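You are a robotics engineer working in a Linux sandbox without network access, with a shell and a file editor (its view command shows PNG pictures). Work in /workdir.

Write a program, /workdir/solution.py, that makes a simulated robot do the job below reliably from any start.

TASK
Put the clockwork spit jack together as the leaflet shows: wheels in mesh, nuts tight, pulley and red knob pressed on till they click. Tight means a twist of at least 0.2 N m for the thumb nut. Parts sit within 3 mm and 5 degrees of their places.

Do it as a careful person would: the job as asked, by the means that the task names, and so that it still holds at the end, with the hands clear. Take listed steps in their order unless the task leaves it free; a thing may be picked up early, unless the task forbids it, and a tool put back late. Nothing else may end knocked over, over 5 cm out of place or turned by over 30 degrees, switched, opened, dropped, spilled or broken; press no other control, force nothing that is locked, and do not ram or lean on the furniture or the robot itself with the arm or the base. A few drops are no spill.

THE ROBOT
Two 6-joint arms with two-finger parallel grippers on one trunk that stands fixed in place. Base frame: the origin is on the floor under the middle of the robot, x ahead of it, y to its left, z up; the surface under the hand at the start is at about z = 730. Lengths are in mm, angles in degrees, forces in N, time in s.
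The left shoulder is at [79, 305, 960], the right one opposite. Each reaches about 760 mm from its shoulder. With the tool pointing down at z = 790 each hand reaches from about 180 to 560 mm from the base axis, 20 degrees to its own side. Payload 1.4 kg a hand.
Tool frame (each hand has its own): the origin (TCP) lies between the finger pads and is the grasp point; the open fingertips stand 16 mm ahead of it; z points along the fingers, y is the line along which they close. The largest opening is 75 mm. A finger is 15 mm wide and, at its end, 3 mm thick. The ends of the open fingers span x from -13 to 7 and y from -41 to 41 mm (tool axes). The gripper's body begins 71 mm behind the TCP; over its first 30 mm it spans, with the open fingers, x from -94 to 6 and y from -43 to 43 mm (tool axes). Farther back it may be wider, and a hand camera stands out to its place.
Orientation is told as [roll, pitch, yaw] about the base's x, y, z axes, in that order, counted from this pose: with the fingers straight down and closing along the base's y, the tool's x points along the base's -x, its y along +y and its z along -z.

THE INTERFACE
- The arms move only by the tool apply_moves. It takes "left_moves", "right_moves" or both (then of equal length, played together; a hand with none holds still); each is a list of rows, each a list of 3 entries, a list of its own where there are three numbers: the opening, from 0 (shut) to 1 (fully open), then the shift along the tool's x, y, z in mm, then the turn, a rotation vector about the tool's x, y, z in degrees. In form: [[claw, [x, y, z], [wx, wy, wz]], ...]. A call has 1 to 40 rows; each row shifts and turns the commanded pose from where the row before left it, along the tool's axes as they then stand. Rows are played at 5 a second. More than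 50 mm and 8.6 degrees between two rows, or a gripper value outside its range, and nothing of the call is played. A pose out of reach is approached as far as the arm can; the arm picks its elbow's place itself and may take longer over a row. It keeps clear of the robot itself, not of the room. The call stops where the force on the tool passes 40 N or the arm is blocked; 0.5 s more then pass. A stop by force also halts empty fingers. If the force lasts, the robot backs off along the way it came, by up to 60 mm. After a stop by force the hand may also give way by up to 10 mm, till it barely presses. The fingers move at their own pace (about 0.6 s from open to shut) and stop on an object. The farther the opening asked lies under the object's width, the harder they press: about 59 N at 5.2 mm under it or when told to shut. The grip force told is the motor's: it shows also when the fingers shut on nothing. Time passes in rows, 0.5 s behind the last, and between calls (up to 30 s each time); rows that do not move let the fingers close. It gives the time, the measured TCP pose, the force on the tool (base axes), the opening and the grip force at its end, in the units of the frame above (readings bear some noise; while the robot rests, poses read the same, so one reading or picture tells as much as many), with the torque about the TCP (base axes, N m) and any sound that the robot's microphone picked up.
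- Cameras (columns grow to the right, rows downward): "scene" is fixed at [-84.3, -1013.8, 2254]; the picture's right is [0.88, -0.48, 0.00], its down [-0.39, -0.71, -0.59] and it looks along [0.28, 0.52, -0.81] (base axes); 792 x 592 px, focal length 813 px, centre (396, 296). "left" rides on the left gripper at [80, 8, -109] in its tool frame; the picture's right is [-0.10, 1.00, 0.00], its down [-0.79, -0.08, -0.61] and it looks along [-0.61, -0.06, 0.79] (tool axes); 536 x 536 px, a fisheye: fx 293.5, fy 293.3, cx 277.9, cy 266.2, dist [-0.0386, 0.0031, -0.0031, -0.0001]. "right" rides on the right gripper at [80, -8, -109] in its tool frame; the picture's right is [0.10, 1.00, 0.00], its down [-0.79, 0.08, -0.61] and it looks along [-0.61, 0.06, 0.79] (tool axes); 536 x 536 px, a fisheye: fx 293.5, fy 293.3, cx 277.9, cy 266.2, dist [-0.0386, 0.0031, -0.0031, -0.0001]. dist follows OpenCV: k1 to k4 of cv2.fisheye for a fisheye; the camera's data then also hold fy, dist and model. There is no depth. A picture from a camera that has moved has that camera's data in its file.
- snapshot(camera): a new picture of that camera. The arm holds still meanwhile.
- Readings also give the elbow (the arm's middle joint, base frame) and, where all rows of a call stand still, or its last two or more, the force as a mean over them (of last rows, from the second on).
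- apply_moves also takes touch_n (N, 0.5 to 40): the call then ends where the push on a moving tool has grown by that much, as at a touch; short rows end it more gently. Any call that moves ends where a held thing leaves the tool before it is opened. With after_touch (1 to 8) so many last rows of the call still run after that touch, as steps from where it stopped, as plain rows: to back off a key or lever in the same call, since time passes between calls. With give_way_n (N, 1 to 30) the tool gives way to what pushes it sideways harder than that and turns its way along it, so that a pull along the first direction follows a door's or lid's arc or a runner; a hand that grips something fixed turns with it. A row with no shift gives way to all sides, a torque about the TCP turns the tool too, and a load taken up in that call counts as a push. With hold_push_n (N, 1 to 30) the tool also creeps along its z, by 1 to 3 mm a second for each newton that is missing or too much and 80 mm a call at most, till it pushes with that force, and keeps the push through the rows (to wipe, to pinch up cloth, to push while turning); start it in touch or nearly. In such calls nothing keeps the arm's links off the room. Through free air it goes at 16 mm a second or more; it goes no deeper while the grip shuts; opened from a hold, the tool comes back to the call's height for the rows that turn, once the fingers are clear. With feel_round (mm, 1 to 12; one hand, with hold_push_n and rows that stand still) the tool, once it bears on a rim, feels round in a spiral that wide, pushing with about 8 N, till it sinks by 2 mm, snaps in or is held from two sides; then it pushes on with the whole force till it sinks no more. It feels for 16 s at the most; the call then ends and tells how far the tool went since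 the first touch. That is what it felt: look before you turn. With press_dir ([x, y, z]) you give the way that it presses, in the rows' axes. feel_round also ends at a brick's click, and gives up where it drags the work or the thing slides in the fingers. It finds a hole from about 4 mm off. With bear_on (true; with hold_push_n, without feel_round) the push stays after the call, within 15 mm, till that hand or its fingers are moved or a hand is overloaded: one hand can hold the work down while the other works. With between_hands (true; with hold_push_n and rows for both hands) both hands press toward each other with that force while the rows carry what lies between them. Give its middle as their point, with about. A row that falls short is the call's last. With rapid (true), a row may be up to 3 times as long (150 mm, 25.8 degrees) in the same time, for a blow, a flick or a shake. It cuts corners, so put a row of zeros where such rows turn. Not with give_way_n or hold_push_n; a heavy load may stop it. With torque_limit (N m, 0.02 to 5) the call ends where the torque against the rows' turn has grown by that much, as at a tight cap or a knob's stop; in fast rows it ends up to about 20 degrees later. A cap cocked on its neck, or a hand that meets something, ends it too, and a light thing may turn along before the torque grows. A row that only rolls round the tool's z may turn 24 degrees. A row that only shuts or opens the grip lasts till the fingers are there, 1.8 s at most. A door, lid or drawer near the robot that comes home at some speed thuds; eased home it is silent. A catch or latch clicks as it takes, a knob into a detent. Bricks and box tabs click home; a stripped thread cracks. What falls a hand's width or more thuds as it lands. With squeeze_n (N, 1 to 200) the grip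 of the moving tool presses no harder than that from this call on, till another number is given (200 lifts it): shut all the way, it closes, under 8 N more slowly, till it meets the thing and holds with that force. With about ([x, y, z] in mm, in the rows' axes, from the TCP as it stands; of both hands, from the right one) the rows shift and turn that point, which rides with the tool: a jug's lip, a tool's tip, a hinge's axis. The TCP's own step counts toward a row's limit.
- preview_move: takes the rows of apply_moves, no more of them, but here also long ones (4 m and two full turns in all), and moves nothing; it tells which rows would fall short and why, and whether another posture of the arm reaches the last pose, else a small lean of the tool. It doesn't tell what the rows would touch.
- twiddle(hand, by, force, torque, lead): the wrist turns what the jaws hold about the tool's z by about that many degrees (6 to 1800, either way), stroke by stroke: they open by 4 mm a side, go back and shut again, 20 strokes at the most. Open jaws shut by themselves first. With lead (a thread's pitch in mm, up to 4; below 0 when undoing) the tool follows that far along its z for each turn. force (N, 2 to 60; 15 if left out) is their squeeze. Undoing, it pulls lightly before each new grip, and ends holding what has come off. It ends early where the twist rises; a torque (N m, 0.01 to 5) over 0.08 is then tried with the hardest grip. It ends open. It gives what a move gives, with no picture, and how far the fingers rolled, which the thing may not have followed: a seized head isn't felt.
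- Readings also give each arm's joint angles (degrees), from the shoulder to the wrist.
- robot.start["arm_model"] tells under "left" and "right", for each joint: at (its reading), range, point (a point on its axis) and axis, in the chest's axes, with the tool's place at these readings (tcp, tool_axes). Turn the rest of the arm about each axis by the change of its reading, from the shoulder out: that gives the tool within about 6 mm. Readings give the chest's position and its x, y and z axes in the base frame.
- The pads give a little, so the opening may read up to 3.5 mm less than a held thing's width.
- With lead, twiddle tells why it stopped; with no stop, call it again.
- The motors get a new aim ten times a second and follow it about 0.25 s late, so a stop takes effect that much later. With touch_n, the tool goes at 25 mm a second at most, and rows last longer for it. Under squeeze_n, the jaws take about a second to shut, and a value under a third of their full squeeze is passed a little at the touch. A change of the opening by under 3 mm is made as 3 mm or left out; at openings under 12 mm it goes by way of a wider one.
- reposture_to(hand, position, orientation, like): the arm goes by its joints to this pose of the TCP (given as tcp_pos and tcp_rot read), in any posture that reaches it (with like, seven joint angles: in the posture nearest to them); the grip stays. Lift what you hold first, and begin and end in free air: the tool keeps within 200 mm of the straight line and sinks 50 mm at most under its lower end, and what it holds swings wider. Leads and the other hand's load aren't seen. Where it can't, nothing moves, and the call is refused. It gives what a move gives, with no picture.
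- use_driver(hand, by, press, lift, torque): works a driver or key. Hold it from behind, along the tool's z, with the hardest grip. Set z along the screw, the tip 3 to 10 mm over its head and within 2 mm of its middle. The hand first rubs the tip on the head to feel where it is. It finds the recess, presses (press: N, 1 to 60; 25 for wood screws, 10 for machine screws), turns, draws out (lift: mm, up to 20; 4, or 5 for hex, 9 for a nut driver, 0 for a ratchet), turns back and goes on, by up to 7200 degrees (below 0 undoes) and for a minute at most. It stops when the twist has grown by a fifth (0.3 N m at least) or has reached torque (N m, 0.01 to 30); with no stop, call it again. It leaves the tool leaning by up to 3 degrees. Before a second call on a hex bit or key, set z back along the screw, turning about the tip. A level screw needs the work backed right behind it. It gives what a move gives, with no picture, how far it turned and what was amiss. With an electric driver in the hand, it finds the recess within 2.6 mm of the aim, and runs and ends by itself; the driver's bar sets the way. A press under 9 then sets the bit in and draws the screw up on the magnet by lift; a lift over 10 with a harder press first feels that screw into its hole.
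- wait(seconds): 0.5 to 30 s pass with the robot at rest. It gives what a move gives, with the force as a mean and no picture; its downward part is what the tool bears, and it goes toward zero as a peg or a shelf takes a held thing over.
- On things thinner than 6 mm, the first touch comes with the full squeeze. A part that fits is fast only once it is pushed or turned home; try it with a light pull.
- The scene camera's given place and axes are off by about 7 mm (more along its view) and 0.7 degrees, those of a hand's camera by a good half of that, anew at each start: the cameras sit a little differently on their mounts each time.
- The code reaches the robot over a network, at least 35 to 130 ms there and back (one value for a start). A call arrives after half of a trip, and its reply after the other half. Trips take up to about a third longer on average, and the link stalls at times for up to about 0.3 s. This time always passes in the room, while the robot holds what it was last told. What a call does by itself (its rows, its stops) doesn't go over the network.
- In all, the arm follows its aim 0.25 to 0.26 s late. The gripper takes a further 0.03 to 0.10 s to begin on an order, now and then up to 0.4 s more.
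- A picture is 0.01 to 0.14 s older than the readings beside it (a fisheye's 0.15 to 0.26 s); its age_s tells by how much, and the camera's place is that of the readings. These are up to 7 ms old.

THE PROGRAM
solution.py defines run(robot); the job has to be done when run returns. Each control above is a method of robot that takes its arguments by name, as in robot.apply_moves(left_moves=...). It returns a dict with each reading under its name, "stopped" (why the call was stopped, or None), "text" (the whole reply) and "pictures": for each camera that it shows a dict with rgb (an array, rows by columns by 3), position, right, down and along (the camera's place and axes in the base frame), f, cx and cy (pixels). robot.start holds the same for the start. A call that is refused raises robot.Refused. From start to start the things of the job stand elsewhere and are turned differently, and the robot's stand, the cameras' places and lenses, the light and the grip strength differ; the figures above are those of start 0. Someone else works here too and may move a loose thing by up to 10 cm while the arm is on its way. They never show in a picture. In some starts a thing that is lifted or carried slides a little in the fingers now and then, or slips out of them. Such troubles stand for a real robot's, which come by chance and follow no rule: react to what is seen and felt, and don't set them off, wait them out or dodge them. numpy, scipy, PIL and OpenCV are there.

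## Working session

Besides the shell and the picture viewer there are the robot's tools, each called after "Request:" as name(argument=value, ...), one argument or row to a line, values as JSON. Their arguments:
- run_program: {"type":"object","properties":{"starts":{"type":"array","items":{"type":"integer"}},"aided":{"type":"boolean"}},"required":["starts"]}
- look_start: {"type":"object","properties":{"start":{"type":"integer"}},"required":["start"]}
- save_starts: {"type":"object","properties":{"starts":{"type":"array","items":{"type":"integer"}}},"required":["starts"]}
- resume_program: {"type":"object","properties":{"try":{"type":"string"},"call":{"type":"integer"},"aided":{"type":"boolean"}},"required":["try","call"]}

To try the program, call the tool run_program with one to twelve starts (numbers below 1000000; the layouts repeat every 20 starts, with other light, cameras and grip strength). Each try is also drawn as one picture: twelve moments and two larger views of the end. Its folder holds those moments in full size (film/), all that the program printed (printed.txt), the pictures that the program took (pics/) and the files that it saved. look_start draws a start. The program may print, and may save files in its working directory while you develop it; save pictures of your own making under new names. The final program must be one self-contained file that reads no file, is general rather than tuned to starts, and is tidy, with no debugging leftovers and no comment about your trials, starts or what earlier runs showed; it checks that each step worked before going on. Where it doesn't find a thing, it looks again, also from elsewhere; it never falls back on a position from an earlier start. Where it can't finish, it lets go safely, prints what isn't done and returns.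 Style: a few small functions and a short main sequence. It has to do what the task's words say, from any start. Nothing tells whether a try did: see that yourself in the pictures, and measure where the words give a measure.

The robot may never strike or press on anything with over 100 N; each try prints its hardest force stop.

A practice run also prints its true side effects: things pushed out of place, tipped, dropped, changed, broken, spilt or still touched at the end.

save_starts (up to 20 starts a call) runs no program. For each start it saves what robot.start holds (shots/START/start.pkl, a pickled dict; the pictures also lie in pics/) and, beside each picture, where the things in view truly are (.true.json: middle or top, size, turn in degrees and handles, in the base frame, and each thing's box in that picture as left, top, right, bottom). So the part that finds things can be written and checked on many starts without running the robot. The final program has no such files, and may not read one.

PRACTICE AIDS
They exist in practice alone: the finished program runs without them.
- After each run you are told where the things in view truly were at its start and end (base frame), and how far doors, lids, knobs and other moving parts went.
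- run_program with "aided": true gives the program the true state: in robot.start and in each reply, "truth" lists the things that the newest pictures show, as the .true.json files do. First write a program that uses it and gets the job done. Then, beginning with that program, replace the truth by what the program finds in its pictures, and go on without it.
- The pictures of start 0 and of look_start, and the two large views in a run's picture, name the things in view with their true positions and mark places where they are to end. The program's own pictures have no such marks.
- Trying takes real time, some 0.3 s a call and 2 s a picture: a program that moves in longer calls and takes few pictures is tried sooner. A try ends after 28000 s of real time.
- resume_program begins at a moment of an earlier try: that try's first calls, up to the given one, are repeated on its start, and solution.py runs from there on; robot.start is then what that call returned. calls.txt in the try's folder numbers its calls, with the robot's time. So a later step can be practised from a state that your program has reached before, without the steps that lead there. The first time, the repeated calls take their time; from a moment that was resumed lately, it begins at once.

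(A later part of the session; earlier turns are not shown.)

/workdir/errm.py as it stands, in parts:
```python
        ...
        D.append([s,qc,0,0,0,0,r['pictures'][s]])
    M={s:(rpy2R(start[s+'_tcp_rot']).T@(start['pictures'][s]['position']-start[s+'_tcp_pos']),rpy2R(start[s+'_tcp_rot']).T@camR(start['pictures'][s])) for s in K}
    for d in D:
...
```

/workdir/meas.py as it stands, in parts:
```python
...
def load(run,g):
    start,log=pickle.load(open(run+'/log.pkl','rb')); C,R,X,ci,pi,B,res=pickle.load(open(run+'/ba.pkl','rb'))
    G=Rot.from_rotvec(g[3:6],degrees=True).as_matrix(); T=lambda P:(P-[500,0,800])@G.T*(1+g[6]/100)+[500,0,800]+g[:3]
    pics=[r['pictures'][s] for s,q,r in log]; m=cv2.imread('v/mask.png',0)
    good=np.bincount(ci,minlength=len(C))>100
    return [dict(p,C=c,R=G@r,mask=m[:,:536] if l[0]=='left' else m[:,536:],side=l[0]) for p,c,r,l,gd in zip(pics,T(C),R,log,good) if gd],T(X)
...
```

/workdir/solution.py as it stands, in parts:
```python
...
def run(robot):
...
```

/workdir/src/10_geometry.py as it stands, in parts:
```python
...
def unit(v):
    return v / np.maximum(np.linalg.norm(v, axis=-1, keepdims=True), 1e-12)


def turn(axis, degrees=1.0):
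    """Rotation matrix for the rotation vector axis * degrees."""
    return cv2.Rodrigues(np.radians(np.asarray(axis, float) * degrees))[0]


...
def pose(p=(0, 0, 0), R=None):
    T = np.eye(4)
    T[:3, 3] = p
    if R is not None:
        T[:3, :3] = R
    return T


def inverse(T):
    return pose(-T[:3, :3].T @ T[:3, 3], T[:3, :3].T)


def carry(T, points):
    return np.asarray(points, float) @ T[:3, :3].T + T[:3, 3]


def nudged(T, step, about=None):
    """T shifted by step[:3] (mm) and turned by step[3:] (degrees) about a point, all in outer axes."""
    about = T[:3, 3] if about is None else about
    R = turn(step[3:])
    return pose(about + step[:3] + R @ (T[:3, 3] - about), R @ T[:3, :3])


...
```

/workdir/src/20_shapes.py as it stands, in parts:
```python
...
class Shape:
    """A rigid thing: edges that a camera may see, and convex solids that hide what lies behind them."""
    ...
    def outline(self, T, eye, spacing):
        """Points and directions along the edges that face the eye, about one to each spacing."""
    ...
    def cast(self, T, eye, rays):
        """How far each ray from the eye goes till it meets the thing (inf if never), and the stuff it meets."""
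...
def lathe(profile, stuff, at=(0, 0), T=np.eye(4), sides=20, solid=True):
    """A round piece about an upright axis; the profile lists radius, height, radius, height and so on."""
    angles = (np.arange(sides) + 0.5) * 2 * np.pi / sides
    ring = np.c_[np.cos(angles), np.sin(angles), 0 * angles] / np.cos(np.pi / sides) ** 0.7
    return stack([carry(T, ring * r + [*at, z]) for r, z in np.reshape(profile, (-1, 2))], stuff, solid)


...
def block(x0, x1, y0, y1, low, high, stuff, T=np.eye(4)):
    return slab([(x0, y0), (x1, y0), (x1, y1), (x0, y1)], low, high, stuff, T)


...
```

View /workdir/v/m.png

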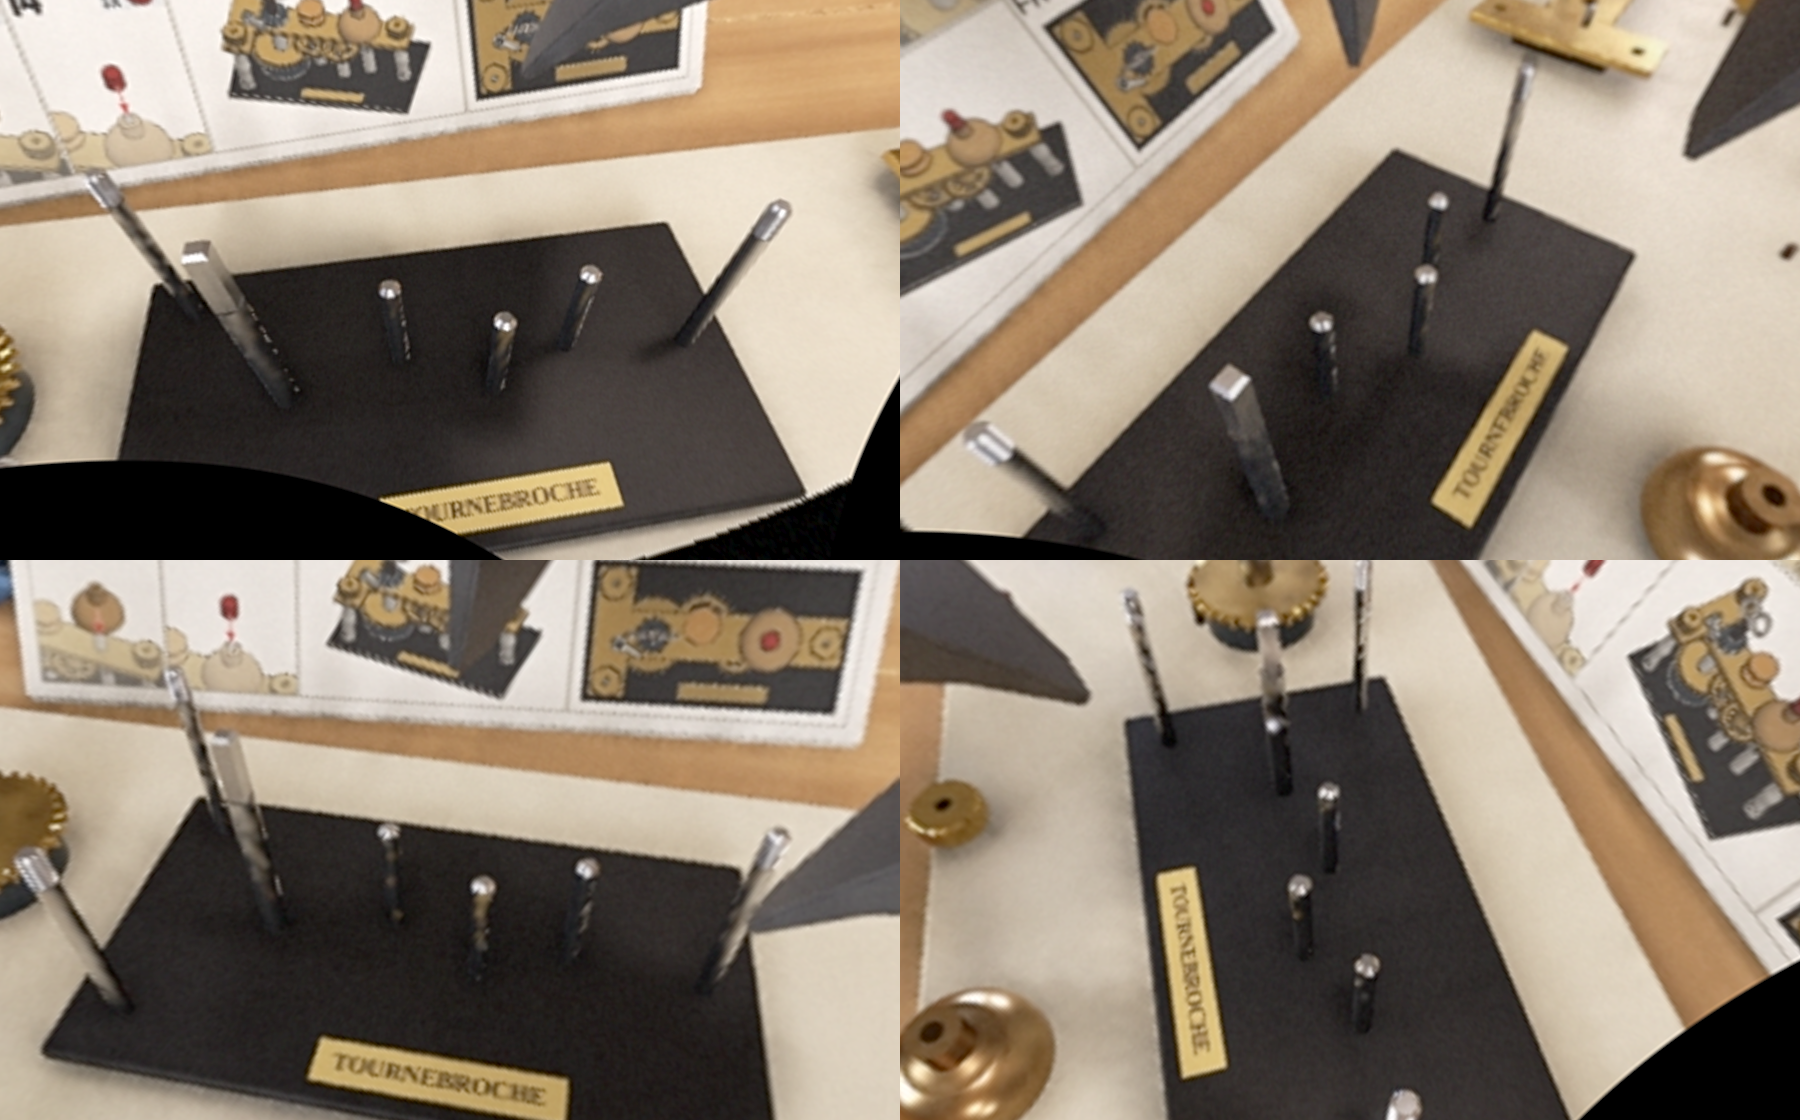

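```bash
cd /workdir; cat > src/30_views.py <<'E'
# ---------------------------------------------------------------- pictures

class View:
    """A picture with the pose T of its camera; masks are the things that ride with the camera."""

    def __init__(self, picture, T=None):
        self.rgb = picture["rgb"]
        self.focal = np.array([picture["f"], picture.get("fy", picture["f"])])
        self.centre = np.array([picture["cx"], picture["cy"]])
        self.dist = picture.get("dist")
        axes = np.array([picture["right"], picture["down"], picture["along"]]).T
        self.told = pose(picture["position"], Rotation.from_matrix(axes).as_matrix())
        self.T = self.told if T is None else T
        self.masks = []

    @cached_property
    def slopes(self):
        """Squared colour slope at each pixel, as a vector at twice the slope's angle."""
        soft = cv2.GaussianBlur(np.sqrt(self.rgb.astype(np.float32) + 12) * 22, (0, 0), 0.6)
        gx, gy = (cv2.Scharr(soft, -1, *way, scale=1 / 32) for way in ((1, 0), (0, 1)))
        return np.dstack([(gx * gx - gy * gy).mean(2), 2 * (gx * gy).mean(2)])

    @property
    def eye(self):
        return self.T[:3, 3]

    def stretch(self, angle):
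        return np.polyval([*self.dist[::-1], 1], angle * angle)

    def project(self, points):
        v = (points - self.eye) @ self.T[:3, :3]
        if self.dist is None:
            return v[..., :2] / v[..., 2:] * self.focal + self.centre
        side = np.maximum(np.hypot(v[..., 0], v[..., 1]), 1e-9)
        angle = np.minimum(np.arctan2(side, v[..., 2]), 1.5)
        return v[..., :2] * (angle * self.stretch(angle) / side)[..., None] * self.focal + self.centre

    def rays(self, pixels):
        flat = (pixels - self.centre) / self.focal
        if self.dist is None:
            return unit(np.concatenate([flat, np.ones_like(flat[..., :1])], -1)) @ self.T[:3, :3].T
        angle = bent = np.maximum(np.linalg.norm(flat, axis=-1, keepdims=True), 1e-9)
        for _ in range(5):
            angle = bent / self.stretch(angle)
        return np.concatenate([flat * np.sin(angle) / bent, np.cos(angle)], -1) @ self.T[:3, :3].T

    def inside(self, pixels, border=4):
        ok = ((pixels > border) & (pixels < np.array(self.rgb.shape[1::-1]) - border)).all(-1)
        return ok if self.dist is None else ok & (np.linalg.norm(pixels - self.centre, axis=-1) < LENS_CIRCLE - border)

    def sees(self, points, blockers=()):
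        """Which points are in the picture and not behind one of the blockers, which are (shape, pose) pairs."""
        ok = self.inside(self.project(points))
        far = np.linalg.norm(points - self.eye, axis=1)
        rays = (points - self.eye) / far[:, None]
        for shape, T in [(s, self.T @ M) for s, M in self.masks] + list(blockers):
            ok[ok] = shape.cast(T, self.eye, rays[ok])[0] > far[ok] - 0.8
        return ok

    def trace(self, shape, T, blockers=(), spacing=3.0):
        """Points on the visible edges of a thing, their pixels, the normals there, and the pixels moved per mm."""
        size = np.linalg.norm(carry(T, shape.middle) - self.eye) / self.focal[0]
        points, along = shape.outline(T, self.eye, spacing * size)
        ok = self.sees(points, [(shape, T), *blockers])
        points, along = points[ok], along[ok]
        pixels = self.project(points)
        rates = self.project(points + 0.01 * np.eye(3)[:, None]) * 100 - pixels * 100
        normals = unit(np.einsum("kni,nk->ni", rates, along))[:, ::-1] * [1, -1]
        return points, pixels, normals, np.einsum("kni,ni->nk", rates, normals)

    def edges_near(self, pixels, normals, reach):
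        """Along each normal: the offsets in pixels of like-turned edges, and how clear they are (0 to 1)."""
        steps = np.arange(-reach - 1, reach + 2.0)
        slopes = sample(self.slopes, pixels[:, None] + normals[:, None] * steps[:, None])
        twice = np.c_[normals[:, 0] ** 2 - normals[:, 1] ** 2, 2 * normals[:, 0] * normals[:, 1]]
        across = np.sqrt(np.maximum(2 * np.einsum("nsi,ni->ns", slopes, twice) - np.linalg.norm(slopes, axis=2), 0))
        before, here, after = across[:, :-2], across[:, 1:-1], across[:, 2:]
        peak = (here > before) & (here >= after)
        shift = 0.5 * (before - after) / np.minimum(before + after - 2 * here, -1e-6)
        return steps[1:-1] + np.where(peak, shift, 0), np.where(peak, here ** 2 / (here ** 2 + 4.0 ** 2), 0)

    def pull(self, shape, T, blockers, blur):
        """Normal equations for the step that lays a thing's edges on the picture's, and how many found one."""
        points, pixels, normals, rates = self.trace(shape, T, blockers)
        if len(points) < 4:
            return np.zeros((6, 6)), np.zeros(6), 0.0, 0
        offsets, clear = self.edges_near(pixels, normals, int(3 * blur + 1))
        odds = clear * np.exp(-0.5 * (offsets / blur) ** 2)
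        weight = odds.sum(1) / (odds.sum(1) + 0.25)
        miss = (odds * offsets).sum(1) / (odds.sum(1) + 1e-9)
        J = np.c_[rates, np.radians(np.cross(points - T[:3, 3], rates))]
        scaled = J.T * weight / (2 * blur) ** 2
        return scaled @ J, scaled @ miss, odds.max(1).sum(), len(points)


def sample(image, pixels):
    return cv2.remap(image, pixels.astype(np.float32), None, cv2.INTER_LINEAR, borderMode=cv2.BORDER_REPLICATE)
E
cat > src/05_head.py <<'E'
from functools import cached_property

import cv2
import numpy as np
from scipy.spatial.transform import Rotation

LENS_CIRCLE = 300
BRASS, STEEL, BLACK, BLUE, COPPER, BRONZE, BEECH, RED, FINGER, MAT, WOOD, PEG = range(12)
E
cat > dev.py <<'E'
import glob,pickle,sys,json,time
import numpy as np,cv2
np.set_printoptions(precision=2,suppress=True,linewidth=200)
for _f in sorted(glob.glob('/workdir/src/[0-8]*.py')): exec(compile(open(_f).read(),_f,'exec'))
def crop(v,c,half=50,scale=5,things=(),blockers=(),gamma=0.75,aspect=1.0,dots=True):
    """upright pinhole crop around world point c with model edges drawn"""
    c=np.array(c,float); z=unit(c-v.eye); x=unit(np.cross(z,UP)) if abs(z[2])<0.97 else unit(np.cross(z,-v.T[:3,1])*-1); y=np.cross(z,x)
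    H=int(2*half*scale); W=int(H*aspect)
    a,b=np.meshgrid((np.arange(W)-W/2)/scale,(np.arange(H)-H/2)/scale)
    im=cv2.remap(v.rgb,v.project(c+a[...,None]*x+b[...,None]*y).astype(np.float32),None,cv2.INTER_CUBIC)
    im=(255*(im/255)**gamma).astype(np.uint8); L=np.linalg.norm(c-v.eye)
    for k,(s,T) in enumerate(things):
        P=v.trace(s,T,[t for j,t in enumerate(things) if j!=k]+list(blockers),2.0)[0]-v.eye
        for p in P:
            u=int(round((p@x/(p@z)*L*scale+W/2))); w=int(round((p@y/(p@z)*L*scale+H/2)))
            if 0<=u<W-1 and 0<=w<H-1: im[w:w+(2 if scale>3 else 1),u:u+(2 if scale>3 else 1)]=[(0,255,0),(255,0,255),(0,255,255),(255,0,0)][k%4]
    return im
def tile(ims,cols,out='/workdir/v/m.png',labels=None):
    h=max(i.shape[0] for i in ims); w=max(i.shape[1] for i in ims); W=np.zeros((h*((len(ims)+cols-1)//cols),w*min(cols,len(ims)),3),np.uint8)
    for k,i in enumerate(ims):
        W[k//cols*h:k//cols*h+i.shape[0],k%cols*w:k%cols*w+i.shape[1]]=i
        if labels is not None: cv2.putText(W,str(labels[k]),(k%cols*w+2,k//cols*h+12),0,0.42,(255,255,0),1)
    cv2.imwrite(out,W[...,::-1])
def edge_ids(shape,T,eye,spacing):
    a,b,n1,n2=shape.edges.transpose(1,0,2); look=carry(inverse(T),eye)-a
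    one,two=(look*n1).sum(1)>0,(look*n2).sum(1)>0; ids=np.nonzero((one!=two)|(shape.sharp&one))[0]
    ends=np.cumsum(np.linalg.norm(np.cross((b-a)[ids],unit(look[ids])),axis=1)); at=np.arange(spacing/2,ends[-1],spacing); i=np.searchsorted(ends,at)
    return ids[i],1-(ends[i]-at)/np.diff(np.r_[0,ends])[i]
def fit_dims(make,x,obs,blurs=(2,1.5,1,1,.7,.7,.7),prior=2.0,free=None,cams=False):
    """make(x)->Shape ; obs: list of [T, [views], dof(6)] ; fits x and each T (and view poses if cams)"""
    x=np.array(x,float); x0=x.copy(); n=len(x); free=np.arange(n) if free is None else np.array(free)
    for blur in blurs:
        S=make(x); dS=[(make(x+0.01*np.eye(n)[j]).edges[:,:2]-S.edges[:,:2])*100 for j in free]; m=len(free)
        groups=[(o,[v]) for o in obs for v in o[1]] if cams else [(o,o[1]) for o in obs]
        Hs=np.eye(m)/prior**2; gs=(x0-x)[free]/prior**2; back=[]; tot=[0,0]
        for o,vs in groups:
            T=o[0]; H=np.zeros((m+6,m+6)); g=np.zeros(m+6)
            for v in vs:
                size=np.linalg.norm(carry(T,S.middle)-v.eye)/v.focal[0]; ids,sh=edge_ids(S,T,v.eye,2*size)
                P=carry(T,S.edges[ids,0]*(1-sh[:,None])+S.edges[ids,1]*sh[:,None]); ok=v.sees(P,[(S,T)]+list(o[3] if len(o)>3 else []))
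                if getattr(v,'ok',None) is not None: ok&=sample(v.ok,v.project(P)[None])[0]>250
                if ok.sum()<8: continue
                ids,sh=ids[ok],sh[ok]; P=P[ok]; al=unit(S.edges[ids,1]-S.edges[ids,0])@T[:3,:3].T
                px=v.project(P); rt=v.project(P+0.01*np.eye(3)[:,None])*100-px*100; nr=unit(np.einsum('kni,nk->ni',rt,al))[:,::-1]*[1,-1]; rt=np.einsum('kni,ni->nk',rt,nr)
                off,cl=v.edges_near(px,nr,int(3*blur+1)); od=cl*np.exp(-.5*(off/blur)**2); w=od.sum(1)/(od.sum(1)+.25); ms=(od*off).sum(1)/(od.sum(1)+1e-9)
                Jd=np.array([(((d[ids,0]*(1-sh[:,None])+d[ids,1]*sh[:,None])@T[:3,:3].T)*rt).sum(1) for d in dS]).reshape(m,len(ids)).T
                J=np.c_[Jd,rt,np.radians(np.cross(P-T[:3,3],rt))]; sc=J.T*w/(2*blur)**2; H+=sc@J; g+=sc@ms; tot[0]+=od.max(1).sum(); tot[1]+=len(P)
            H[m:,m:]+=np.diag(1/np.array(o[2],float)**2); Hi=np.linalg.inv(H[m:,m:])
            Hs+=H[:m,:m]-H[:m,m:]@Hi@H[m:,:m]; gs+=g[:m]-H[:m,m:]@Hi@g[m:]; back.append((o,vs,Hi,H[m:,:m],g[m:]))
        dx=np.linalg.solve(Hs,gs); x[free]+=dx
        for o,vs,Hi,B,g in back:
            T2=nudged(o[0],Hi@(g-B@dx))
            if cams: vs[0].T=o[0]@inverse(T2)@vs[0].T
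            else: o[0]=T2
    print('score',tot[0]/tot[1],'sd',np.sqrt(np.diag(np.linalg.inv(Hs))))
    return x
E
cat > m_frame.py <<'E'
from dev import *
import meas
def frame(x):
    sx,sy,ex,ax,lx,ly,mx,my,fx,fy,top,th,hs,hp,ha,hr,rs,rp,ra,sq,l0,l1,l2,l3,cs,cp,rs2,rp2=x
    P=[block(-108,108,-58,58,top-th,top,BLACK),block(l0,l1,l2,l3,top,top+0.3,BRASS)]
    for at in((sx,sy),(sx,-sy),(ex,0)): P.append(lathe([rs,top,rs,hs-cs,rs2,hs],STEEL,at,sides=12))
    for at in((lx,ly),(mx,my),(fx,fy)): P.append(lathe([rp,top,rp,hp-cp,rp2,hp],STEEL,at,sides=12))
    P+=[lathe([ra,top,ra,hr],STEEL,(ax,0),sides=12),block(ax-sq,ax+sq,-sq,sq,hr,ha,STEEL)]
    return Shape(*P)
if __name__=='__main__':
    V,X=meas.load('runs/006_start3',np.array([-9.51,11.41,-13.46,0.38,1.82,1.62,2.88]))
    views=[]
    for p in V:
        c=np.array([509,-17,750.]); v=View(p,pose(c+(p['C']-c)*1.02,p['R'])); v.ok=p['mask']; views.append(v)
    T=pose([512.5,-17.5,740],turn(UP,-90.8))
    # tips by triangulation
    idx=[6,46,7,17]; pts={'s1':[(97,178),(980,432),(28,852),(1128,594)],'s1b':[None,None,None,None]}
    old=[View(V[i],pose(V[i]['C'],V[i]['R'])) for i in idx]
    def ray(k,u,w):
        v=old[k]; u-=900*(k%2); w-=560*(k//2); c=np.array([506,-23,790.]); z=unit(c-v.eye); x=unit(np.cross(z,UP)); y=np.cross(z,x)
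        return views[idx[k]].eye,unit(c+(u-450)/3.3*x+(w-280)/3.3*y-v.eye)
    def tri(*o):
        r=[ray(*a) for a in o]; P=[np.eye(3)-np.outer(d,d) for _,d in r]; return np.linalg.solve(sum(P),sum(p@c for p,(c,_) in zip(P,r)))
    for n,o in dict(far=[(0,97,178),(2,172,672)],near=[(1,978,432),(2,28,852),(3,1128,592)],arb=[(0,197,249),(1,1230,380),(2,220,736)],L=[(0,389,287),(1,1322,320),(2,388,830)],M=[(0,505,320),(1,1425,272),(2,483,883),(3,1300,885)],F=[(0,590,272),(1,1437,200),(2,587,866),(3,1367,963)],end=[(0,781,206),(1,1527,65),(2,778,835)],
        c1=[(0,667,224),(1,1397,152),(2,738,870)],c2=[(0,804,490),(1,1634,256)],c3=[(2,45,1050),(3,1127,720)],l1=[(0,612,463),(1,1533,332),(2,569,1078),(3,1226,1072)],l0=[(1,1432,503),(2,322,1037),(3,1196,868)],l2=[(1,1468,526),(2,309,1078),(3,1157,872)]).items(): print(n,carry(inverse(T),tri(*o)))
E
python3 m_frame.py
```

```text
far [-84.93  12.17  87.05]
near [-79.27 -47.54 105.4 ]
arb [-53.21 -19.82  92.78]
L [-12.92  -9.95  55.01]
M [ 19.53 -24.51  54.16]
F [ 48.08 -11.45  53.94]
end [ 91.96 -15.74  82.51]
c1 [107.16  40.13   6.51]
c2 [112.12 -73.42   6.17]
c3 [-106.    -79.44    8.5 ]
l1 [ 52.86 -56.65   7.85]
l0 [-23.77 -58.73   8.74]
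l2 [-23.52 -72.13  10.26]
```

```bash
cd /workdir; python3 - <<'E'
s=open('m_frame.py').read()
s=s[:s.index("    # tips by")].replace("512.5,-17.5,740","494,-17.5,738")
s+='''    x=[-90,40,92,-54,-13,8,19.5,-7,48,6,10,6,84,57,95,75,3,3,4,3,-24,52,-54,-40,2,2,1.5,1.5]
    obs=[[T,views,[9,9,9,3,3,3]]]
    x=fit_dims(frame,x,obs,(4,3,2,2,1.5,1.5),free=[20,21,22,23])
    x=fit_dims(frame,x,obs,(2,1.5,1.5,1,1,1),free=[0,1,2,3,4,5,6,7,8,9,11,12,13,14,20,21,22,23]); print(x)
    obs[0][2]=[3,3,3,1,1,1]
    x=fit_dims(frame,x,obs,(1,1,.7,.7,.7,.7),free=[i for i in range(28) if i!=10],cams=True); print(x)
    names='sx,sy,ex,ax,lx,ly,mx,my,fx,fy,top,th,hs,hp,ha,hr,rs,rp,ra,sq,l0,l1,l2,l3,cs,cp,rs2,rp2'.split(','); print(dict(zip(names,x.round(2).tolist())))
    T=obs[0][0]
    tile([crop(views[i],carry(T,[0,0,45]),75,4,[(frame(x),T)],aspect=1.5) for i in (6,46,7,17)],2)
    pickle.dump([(v.rgb,inverse(T)@v.T) for v in views],open('v/f3.pkl','wb'))
'''
open('m_frame.py','w').write(s)
E
time python3 m_frame.py
```

```text
score 0.7039685245797286 sd [0.15 0.16 0.06 0.08]
score 0.6272848767013631 sd [0.07 0.05 0.08 0.07 0.09 0.09 0.09 0.09 0.09 0.1  0.09 0.13 0.14 0.16 0.11 0.11 0.04 0.05]
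[-90.29  40.88  91.98 -54.38 -13.14   9.8   18.7   -6.71  48.01   5.66  10.     6.13  84.61  57.63  92.99  75.     3.     3.     4.     3.   -26.53  50.54 -52.73 -38.43   2.     2.     1.5    1.5 ]
score 0.6587007329465102 sd [0.06 0.04 0.07 0.06 0.07 0.07 0.07 0.06 0.07 0.07 0.07 0.61 0.14 0.13 0.16 0.02 0.03 0.03 0.03 0.08 0.08 0.03 0.04 0.62 0.24 0.79 0.1 ]
[-88.99  40.42  91.11 -53.41 -12.77   9.21  18.65  -6.98  47.47   5.04  10.     4.52  84.17  57.75  92.13  72.13   2.57   3.12   4.12   2.98 -25.64  50.05 -52.14 -38.07   1.47   2.48   0.97   1.66]
{'sx': -88.99, 'sy': 40.42, 'ex': 91.11, 'ax': -53.41, 'lx': -12.77, 'ly': 9.21, 'mx': 18.65, 'my': -6.98, 'fx': 47.47, 'fy': 5.04, 'top': 10.0, 'th': 4.52, 'hs': 84.17, 'hp': 57.75, 'ha': 92.13, 'hr': 72.13, 'rs': 2.57, 'rp': 3.12, 'ra': 4.12, 'sq': 2.98, 'l0': -25.64, 'l1': 50.05, 'l2': -52.14, 'l3': -38.07, 'cs': 1.47, 'cp': 2.48, 'rs2': 0.97, 'rp2': 1.66}
real	0m6.397s
user	0m12.268s
sys	0m0.275s
```

View /workdir/v/m.png

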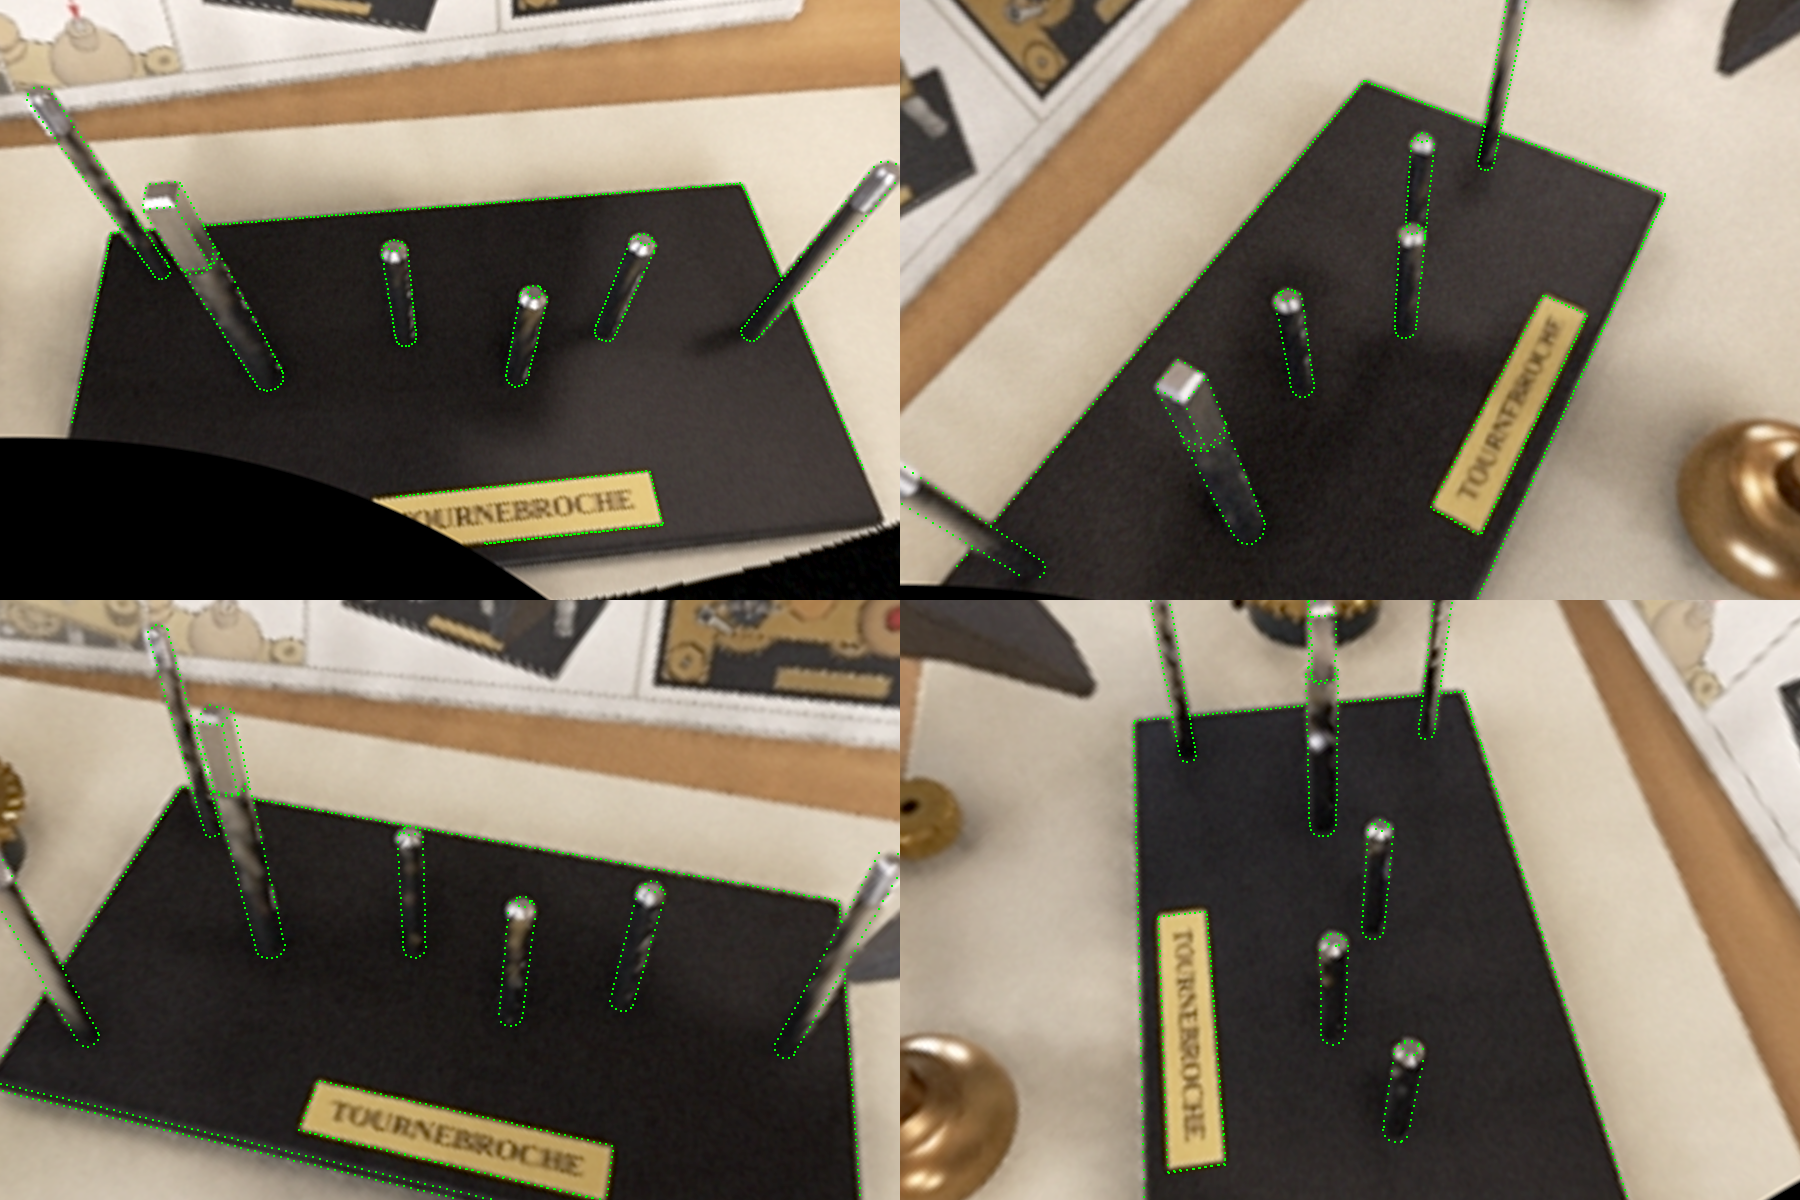

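```bash
cd /workdir; python3 - <<'E'
import re
s=open('m_frame.py').read()
src=open('src/30_views.py').read()
for name,expr in [('srgb','self.rgb.astype(np.float32)'),('lin','(self.rgb.astype(np.float32)/255)**2.2*400')]:
    t=s.replace("import meas","import meas\ndef sl(self):\n    soft=cv2.GaussianBlur(%s,(0,0),0.6); gx,gy=(cv2.Scharr(soft,-1,*w,scale=1/32) for w in((1,0),(0,1))); return np.dstack([(gx*gx-gy*gy).mean(2),2*(gx*gy).mean(2)])\nView.slopes=cached_property(sl); View.slopes.__set_name__(View,'slopes')"%expr)
    open('/workdir/_t.py','w').write(t)
    import subprocess; print(name,subprocess.run(['python3','_t.py'],capture_output=True,text=True).stdout.split('\n')[-2])
E
```

```text
srgb {'sx': -88.5, 'sy': 40.2, 'ex': 90.68, 'ax': -53.13, 'lx': -12.67, 'ly': 9.24, 'mx': 18.61, 'my': -6.89, 'fx': 47.32, 'fy': 5.08, 'top': 10.0, 'th': 3.81, 'hs': 84.13, 'hp': 57.86, 'ha': 92.35, 'hr': 72.37, 'rs': 2.58, 'rp': 3.06, 'ra': 4.06, 'sq': 2.95, 'l0': -25.3, 'l1': 49.77, 'l2': -51.64, 'l3': -37.95, 'cs': 1.22, 'cp': 2.7, 'rs2': 1.27, 'rp2': 1.59}
lin {'sx': -87.56, 'sy': 39.76, 'ex': 89.73, 'ax': -52.64, 'lx': -12.56, 'ly': 9.18, 'mx': 18.52, 'my': -6.9, 'fx': 47.01, 'fy': 5.13, 'top': 10.0, 'th': 2.39, 'hs': 84.44, 'hp': 55.37, 'ha': 92.87, 'hr': 73.11, 'rs': 2.7, 'rp': 2.9, 'ra': 3.89, 'sq': 2.88, 'l0': -24.67, 'l1': 49.16, 'l2': -50.52, 'l3': -37.69, 'cs': 1.15, 'cp': 1.99, 'rs2': 1.88, 'rp2': 2.81}
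```

```bash
cd /workdir; sed -i 's/np.sqrt(self.rgb.astype(np.float32) + 12) \* 22/self.rgb.astype(np.float32)/' src/30_views.py; cat > src/40_arm.py <<'E'
# ---------------------------------------------------------------- the arms

JOINTS = [0, 1, 3, 4, 5, 6]
FRICTION = np.array([0.35, 0.95, 0.45, 0.45, 0.4, 0.45])    # degrees that a joint trails its command
PLAY = np.array([0.2, 0.05, 0.0, 0.0, 0.06, 0.03])          # degrees that a link trails its motor
SAG = np.array([0.0, 0.055, 0.06, 0.35, 0.45, 0.0])         # degrees that a joint gives to each N m
FINGERS_DOWN = np.diag([-1.0, 1.0, -1.0])


class Stuck(Exception):
    """A step that cannot be done as things stand."""


class Arm:
    """One arm, steered by true poses: fault holds its joint offsets and its camera's place on the mount."""

    def __init__(self, robot, side):
        self.robot, self.side = robot, side
        model, chest = robot.start["arm_model"][side], robot.start["chest position"]
        self.zero, self.limits = np.array(model["at"])[JOINTS], np.array(model["range"])[JOINTS]
        self.pivots, self.axes = np.array(model["point"])[JOINTS] + chest, unit(np.array(model["axis"])[JOINTS])
        self.tip = pose(np.add(model["tcp"], chest), Rotation.from_matrix(np.transpose(model["tool_axes"])).as_matrix())
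        self.base = self.pivots[0]
        self.fault, self.slack, self.q, self.claw = np.zeros(12), np.zeros(6), self.zero, 1.0
        self.note(robot.start)
        self.slack, self.aim = np.zeros(6), self.q
        self.lens = inverse(self.chain(self.q)[0]) @ View(robot.start["pictures"][side]).told

    def chain(self, q):
        """The tool's pose at these joint angles, with each joint's axis and a point on it."""
        R, shift, axes, pivots = np.eye(3), np.zeros(3), np.zeros((6, 3)), np.zeros((6, 3))
        for i, angle in enumerate(np.radians(q - self.zero)):
            axes[i], pivots[i] = R @ self.axes[i], R @ self.pivots[i] + shift
            R = R @ cv2.Rodrigues(self.axes[i] * angle)[0]
            shift = pivots[i] - R @ self.pivots[i]
        return pose(shift, R) @ self.tip, axes, pivots

    def rates(self, q, point=None):
        """The tool's pose, and how a point riding with it shifts and turns for a degree of each joint."""
        T, axes, pivots = self.chain(q)
        return T, np.vstack([np.radians(np.cross(axes, (T[:3, 3] if point is None else point) - pivots)).T, axes.T])

    def bend(self, q, fault):
        """How much farther the joints truly stand than they read."""
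        T, axes, pivots = self.chain(q)
        middles = np.vstack([pivots[:1], (pivots[1:-1] + pivots[2:]) / 2, [carry(T, [-40, 0, -90])]])
        weights = np.triu(np.tile([0, 1.4, 1.0, 0.45, 0.4, 0.7], (6, 1))) * 9.81e-3
        arms = weights @ middles - weights.sum(1)[:, None] * pivots
        return fault[:6] + SAG * (axes[:, 1] * arms[:, 0] - axes[:, 0] * arms[:, 1])

    def tool(self, q=None, fault=None):
        q = self.q + self.slack if q is None else q
        return self.chain(q + self.bend(q, self.fault if fault is None else fault))[0]

    def mount(self, fault=None):
        return nudged(self.lens, (self.fault if fault is None else fault)[6:])

    def joints_for(self, T, q):
        """The joint angles near q at which the chain ends in T, or None."""
        scale = np.array([1, 1, 1, 4, 4, 4.0])
        for _ in range(25):
            here, J = self.rates(q)
            miss, J = gap(T, here) * scale, J * scale[:, None]
            if np.abs(miss).max() < 0.02:
                return q
            step = np.linalg.solve(J.T @ J + 0.02 * np.eye(6), J.T @ miss)
            q = np.clip(q + step / max(1, np.abs(step).max() / 30), *self.limits.T)
        return None

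    def solve(self, T, near=None, margin=3.0):
        """The readings at which the tool truly stands at T, or None where that is out of reach."""
        near = self.q if near is None else near
        q = self.joints_for(T, near)
        if q is not None:
            q = q - self.bend(q, self.fault)
            if (q > self.limits[:, 0] + margin + [0, 0, 14, 0, 0, 0]).all() and (q < self.limits[:, 1] - margin).all():
                return q
        return None

    def note(self, reply):
        """Takes in the readings of a reply."""
        self.reply = reply
        read = pose(reply[self.side + "_tcp_pos"],
                    Rotation.from_euler("xyz", reply[self.side + "_tcp_rot"], degrees=True).as_matrix() @ FINGERS_DOWN)
        rough = np.array(reply[self.side + "_joint angles"])[JOINTS]
        here, J = self.rates(rough)
        self.shift_to(rough + np.linalg.solve(J.T @ J + np.eye(6), J.T @ gap(read, here)))
        self.width = reply[self.side + "_gripper_width"]
        self.force = np.array(reply[self.side + "_wrist_force"])

    def shift_to(self, q):
        self.slack = np.clip(self.slack - (q - self.q), -PLAY, PLAY)
        self.q = q

    def play(self, aims, claw=None, **options):
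        """Commands these joint angles one after the other; gives why the arm stopped, if it did."""
        self.claw = self.claw if claw is None else claw
        rows, last = [], self.chain(self.aim)[0]
        for T in (self.chain(q)[0] for q in aims):
            step = gap(T, last)
            count = int(max(np.linalg.norm(step[:3]) / 48, np.linalg.norm(step[3:]) / 8.2)) + 1
            for _ in range(count):
                rows.append([self.claw, *((step.reshape(2, 3) / count) @ last[:3, :3]).tolist()])
                last = nudged(last, step / count)
        for first in range(0, len(rows), 40):
            self.note(self.robot.apply_moves(**{self.side + "_moves": rows[first:first + 40]}, **options))
            if self.reply["stopped"]:
                break
        self.aim = self.q if self.reply["stopped"] else aims[-1]
        return self.reply["stopped"]

    def follow(self, path, claw=None, **options):
        """Leads the links along a path of joint angles, with each command ahead by the joint's friction."""
        here, lead, aims = self.q + self.slack, np.clip(self.aim - self.q, -FRICTION, FRICTION) - self.slack, []
        for q in path:
            way = np.clip((q - here) / 0.08, -1, 1)
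            lead = lead * (1 - np.abs(way)) + way * (FRICTION + PLAY)
            aims.append(q + lead)
            here = q
        return self.play(aims, claw, **options)

    def line(self, T, step=30.0, start=None):
        """Joint angles along the straight way to T."""
        q = self.q + self.slack if start is None else start
        here, path = self.tool(q), []
        way = gap(T, here)
        count = int(max(np.linalg.norm(way[:3]), 5 * np.linalg.norm(way[3:])) / step) + 1
        for k in range(1, count + 1):
            q = self.solve(nudged(here, way * k / count), q, margin=1.0)
            if q is None:
                raise Stuck("a pose is out of reach")
            path.append(q)
        return path

    def move(self, T, step=30.0, claw=None, **options):
        return self.follow(self.line(T, step), claw, **options)

    def look(self):
        view = View(self.robot.snapshot(camera=self.side)["pictures"][self.side], self.tool() @ self.mount())
        view.arm, view.q = self, self.q + self.slack
        return view
E
cat > build.py <<'E'
#!/usr/bin/env python3
"""build.py [test.py] : concatenates src (and a test's run) into solution.py"""
import glob,sys
parts=[open(f).read().strip('\n') for f in sorted(glob.glob('/workdir/src/*.py'))]
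parts+=[open(f).read() for f in sys.argv[1:]]
open('/workdir/solution.py','w').write('\n\n\n'.join(parts)+'\n')
E
mkdir -p t; cat > t/settle.py <<'E'
import pickle
def run(robot):
    a=Arm(robot,'right'); rng=np.random.default_rng(int(robot.start['right_tcp_pos'][0]*10)); log=[]
    def tp(p,pitch,yaw): return pose(p,turn(UP,yaw)@turn([0,1,0],-pitch)@FINGERS_DOWN)
    for trial in range(18):
        T=tp([rng.uniform(320,400),rng.uniform(-80,50),rng.uniform(880,910)],rng.uniform(0,35),rng.uniform(10,50))
        a.move(nudged(T,np.array([0,0,15,0,0,0.])))
        a.move(T,5)
        goal=a.solve(T); mode=trial%3; errs=[gap(T,a.tool())]; qe=[goal-a.q-a.slack]
        for it in range(5):
            e=goal-a.q-a.slack
            if mode==2:
                _,J=a.rates(a.q); g=gap(T,a.tool()); e=np.zeros(6); e[[3,4]]=np.linalg.solve(J[:2,[3,4]],g[:2])
            if mode==0: a.follow([a.q+a.slack+e])
            else:
                lag=a.aim-a.q; s=np.sign(e); need=np.abs(e)>0.04
                tight=np.maximum(lag*s,0.75*FRICTION)
                a.play([np.where(need,a.q+e+s*(tight+PLAY)+a.slack,a.aim)])
            errs.append(gap(T,a.tool())); qe.append(goal-a.q-a.slack)
        down=[]
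        for k in range(1,4):
            T2=nudged(a.tool(),np.array([0,0,-4.,0,0,0])); a.move(T2,2); down.append(gap(T2,a.tool()))
        log.append((mode,np.array(errs),np.array(qe),np.array(down)))
    pickle.dump(log,open('log.pkl','wb'))
E
python3 build.py t/settle.py
```

```text
(no output)
```

Request:
run_program(
  starts=[0],
)

```text
start 0: the program ran to its end; ended at 181 s after 180 calls; force stops 0; side effects: none; picture: runs/007_start0/film.png
truly, at the start (base frame, mm): jack frame middle [506.0, -123.0, 790.0], turned -90.0 degrees; spring barrel middle [534.0, 59.0, 769.0], turned 95.0 degrees; large wheel middle [504.0, 150.0, 777.0], turned 170.0 degrees; small wheel middle [356.0, 267.0, 757.0], turned 138.0 degrees; fan fly middle [454.0, 313.0, 769.0], turned -59.0 degrees; steel pillar middle [509.0, 269.0, 770.0], turned 65.0 degrees; steel pillar middle [563.0, 271.0, 770.0], turned -155.0 degrees; steel pillar middle [336.0, 195.0, 737.0], turned -91.0 degrees; brass bridge middle [534.0, -449.0, 776.0], turned -90.0 degrees; ratchet middle [365.0, 27.0, 745.0], turned -48.0 degrees; steel pawl middle [442.0, 158.0, 746.0], turned -13.0 degrees; winding key middle [413.0, -364.0, 763.0], turned -173.0 degrees; bronze bell middle [466.0, -293.0, 757.0], turned -90.0 degrees; thumb nut middle [378.0, -236.0, 749.0], turned -47.0 degrees; thumb nut middle [384.0, -552.0, 749.0], turned -147.0 degrees; thumb nut middle [394.0, -105.0, 749.0], turned 161.0 degrees
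truly, at the end (base frame, mm): jack frame middle [506.0, -123.0, 790.0], turned -90.0 degrees; spring barrel middle [534.0, 59.0, 769.0], turned 95.0 degrees; large wheel middle [504.0, 150.0, 777.0], turned 170.0 degrees; small wheel middle [356.0, 267.0, 757.0], turned 138.0 degrees; fan fly middle [454.0, 313.0, 769.0], turned -59.0 degrees; steel pillar middle [563.0, 271.0, 770.0], turned -155.0 degrees; steel pillar middle [336.0, 195.0, 737.0], turned -91.0 degrees; brass bridge middle [534.0, -449.0, 776.0], turned -90.0 degrees; ratchet middle [365.0, 27.0, 745.0], turned -48.0 degrees; steel pawl middle [442.0, 158.0, 746.0], turned -13.0 degrees; winding key middle [413.0, -364.0, 763.0], turned -173.0 degrees; bronze bell middle [466.0, -293.0, 757.0], turned -90.0 degrees; thumb nut middle [378.0, -236.0, 749.0], turned -47.0 degrees; thumb nut middle [384.0, -552.0, 749.0], turned -147.0 degrees; thumb nut middle [394.0, -105.0, 749.0], turned 161.0 degrees; boxwood pulley middle [440.0, -421.0, 748.0], turned 140.0 degrees
```

```bash
cd /workdir; python3 - <<'E'
import pickle,numpy as np
np.set_printoptions(precision=2,suppress=True,linewidth=200)
L=pickle.load(open('runs/007_start0/log.pkl','rb'))
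for m in range(3):
    print('mode',m)
    for mode,e,q,d in L:
        if mode==m: print(' xy',np.hypot(e[:,0],e[:,1]),'z',e[:,2],'down xy',np.hypot(d[:,0],d[:,1]),'z',d[:,2])
for i in (0,1,3,4): print(L[i][2])
E
```

```text
mode 0
 xy [0.54 1.21 0.52 0.75 0.85 0.96] z [ 2.27  1.77 -0.3   0.36 -0.84 -0.49] down xy [0.58 0.39 0.02] z [0.96 2.67 2.18]
 xy [0.59 1.07 0.52 1.03 0.39 1.21] z [ 0.3   1.54  0.37 -1.47  0.2   0.07] down xy [1.21 0.47 0.59] z [0.8  0.19 1.38]
 xy [0.44 0.32 0.2  1.38 1.6  2.13] z [ 1.76  1.62  0.92  0.11 -0.39  0.91] down xy [0.15 0.29 0.47] z [0.79 0.39 0.48]
 xy [1.1  0.74 0.16 0.42 0.42 0.52] z [ 1.31  1.57  1.37  1.31  0.19 -0.22] down xy [0.61 0.1  0.82] z [1.74 0.6  1.27]
 xy [0.77 1.2  0.3  1.01 0.61 0.94] z [ 0.83 -0.07 -0.3  -0.29 -0.14  0.82] down xy [0.66 0.59 0.54] z [-0.32  0.79  1.28]
 xy [1.25 0.1  1.02 1.56 0.98 1.12] z [ 1.71  0.38 -0.42 -0.32  0.79  0.76] down xy [0.39 1.18 0.38] z [0.44 1.78 0.5 ]
mode 1
 xy [1.13 0.86 2.6  1.59 0.44 0.76] z [ 1.41  0.63  2.64 -0.44 -0.96  0.36] down xy [0.64 0.76 1.08] z [2.77 1.68 1.45]
 xy [1.19 0.19 1.43 1.   1.7  1.43] z [ 1.54  1.13 -0.34 -0.36  0.55  0.5 ] down xy [1.1  0.25 0.32] z [1.95 1.38 1.18]
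 xy [0.79 1.45 0.15 0.52 0.66 3.32] z [ 2.18  1.94 -0.32 -1.17 -0.78  3.31] down xy [0.26 1.09 0.95] z [1.68 2.94 2.14]
 xy [1.05 1.93 1.55 1.56 1.04 1.78] z [ 2.15  2.12 -2.1  -1.4   0.49  1.64] down xy [0.19 1.34 1.47] z [1.09 1.26 2.45]
 xy [0.42 1.1  1.67 0.8  1.84 1.36] z [ 2.73  3.29  0.83 -1.27  0.26  0.41] down xy [0.52 0.21 0.83] z [1.73 1.37 0.97]
 xy [1.01 0.35 0.89 0.07 0.4  1.79] z [ 0.7   0.29 -0.94 -0.18  1.6   0.87] down xy [0.16 1.03 0.17] z [ 0.6   1.49 -0.38]
mode 2
 xy [1.02 1.83 0.1  0.02 0.05 0.04] z [1.65 3.17 3.85 3.75 3.79 3.81] down xy [0.29 0.4  0.46] z [3.04 0.9  0.69]
 xy [0.72 3.28 1.91 0.57 1.85 0.71] z [1.   0.92 0.34 0.39 0.24 0.46] down xy [1.25 0.64 0.39] z [-2.96 -1.05 -0.79]
 xy [0.27 4.05 0.3  0.51 0.78 0.63] z [0.66 4.75 4.83 5.   5.1  5.24] down xy [0.25 0.67 0.18] z [0.82 1.78 0.59]
 xy [1.19 0.36 1.   0.19 1.09 1.12] z [2.12 3.04 3.75 4.82 5.58 5.89] down xy [0.31 0.11 0.7 ] z [0.75 1.09 1.78]
 xy [1.61 1.84 1.09 0.55 0.71 0.24] z [1.62 3.39 2.87 3.28 3.52 3.44] down xy [0.27 1.22 0.27] z [1.06 1.99 1.15]
 xy [0.57 0.81 0.83 0.86 0.41 0.47] z [0.94 2.59 2.65 3.62 3.52 3.53] down xy [0.96 0.37 0.47] z [1.16 1.58 0.88]
[[ 0.09 -0.32 -0.07  0.2  -0.02 -0.13]
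 [ 0.09 -0.2  -0.11 -0.03 -0.02  0.23]
 [-0.07  0.09 -0.05 -0.01 -0.02 -0.01]
 [-0.07 -0.01 -0.06 -0.01 -0.02 -0.28]
 [-0.05 -0.01  0.21 -0.1   0.03 -0.25]
 [-0.05 -0.01  0.12  0.05  0.03 -0.25]]
[[-0.   -0.21  0.12 -0.32  0.21  0.04]
 [ 0.03 -0.2   0.14  0.09 -0.03 -0.22]
 [ 0.03  0.02 -0.53  0.11 -0.11 -0.04]
 [ 0.03  0.16 -0.03 -0.4  -0.01 -0.04]
 [ 0.07  0.08  0.09 -0.03  0.11 -0.04]
 [ 0.07 -0.09  0.06  0.03  0.02  0.36]]
[[ 0.09 -0.34  0.46 -0.34 -0.01 -0.22]
 [ 0.03 -0.22 -0.06 -0.11  0.02 -0.11]
 [-0.04 -0.04 -0.    0.13  0.02  0.11]
 [-0.04  0.21 -0.03 -0.24  0.02 -0.12]
 [-0.04 -0.   -0.04  0.08  0.01 -0.06]
 [-0.03 -0.01 -0.05 -0.22 -0.01 -0.03]]
[[-0.09 -0.13 -0.13 -0.02  0.03 -0.09]
 [-0.09 -0.13 -0.08  0.1  -0.26 -0.04]
 [-0.07  0.08  0.02 -0.39 -0.2  -0.04]
 [ 0.29  0.08 -0.03  0.09  0.34 -0.02]
 [ 0.29 -0.19  0.17 -0.2   0.13  0.13]
 [-0.18 -0.19  0.16 -0.1   0.05 -0.11]]
```

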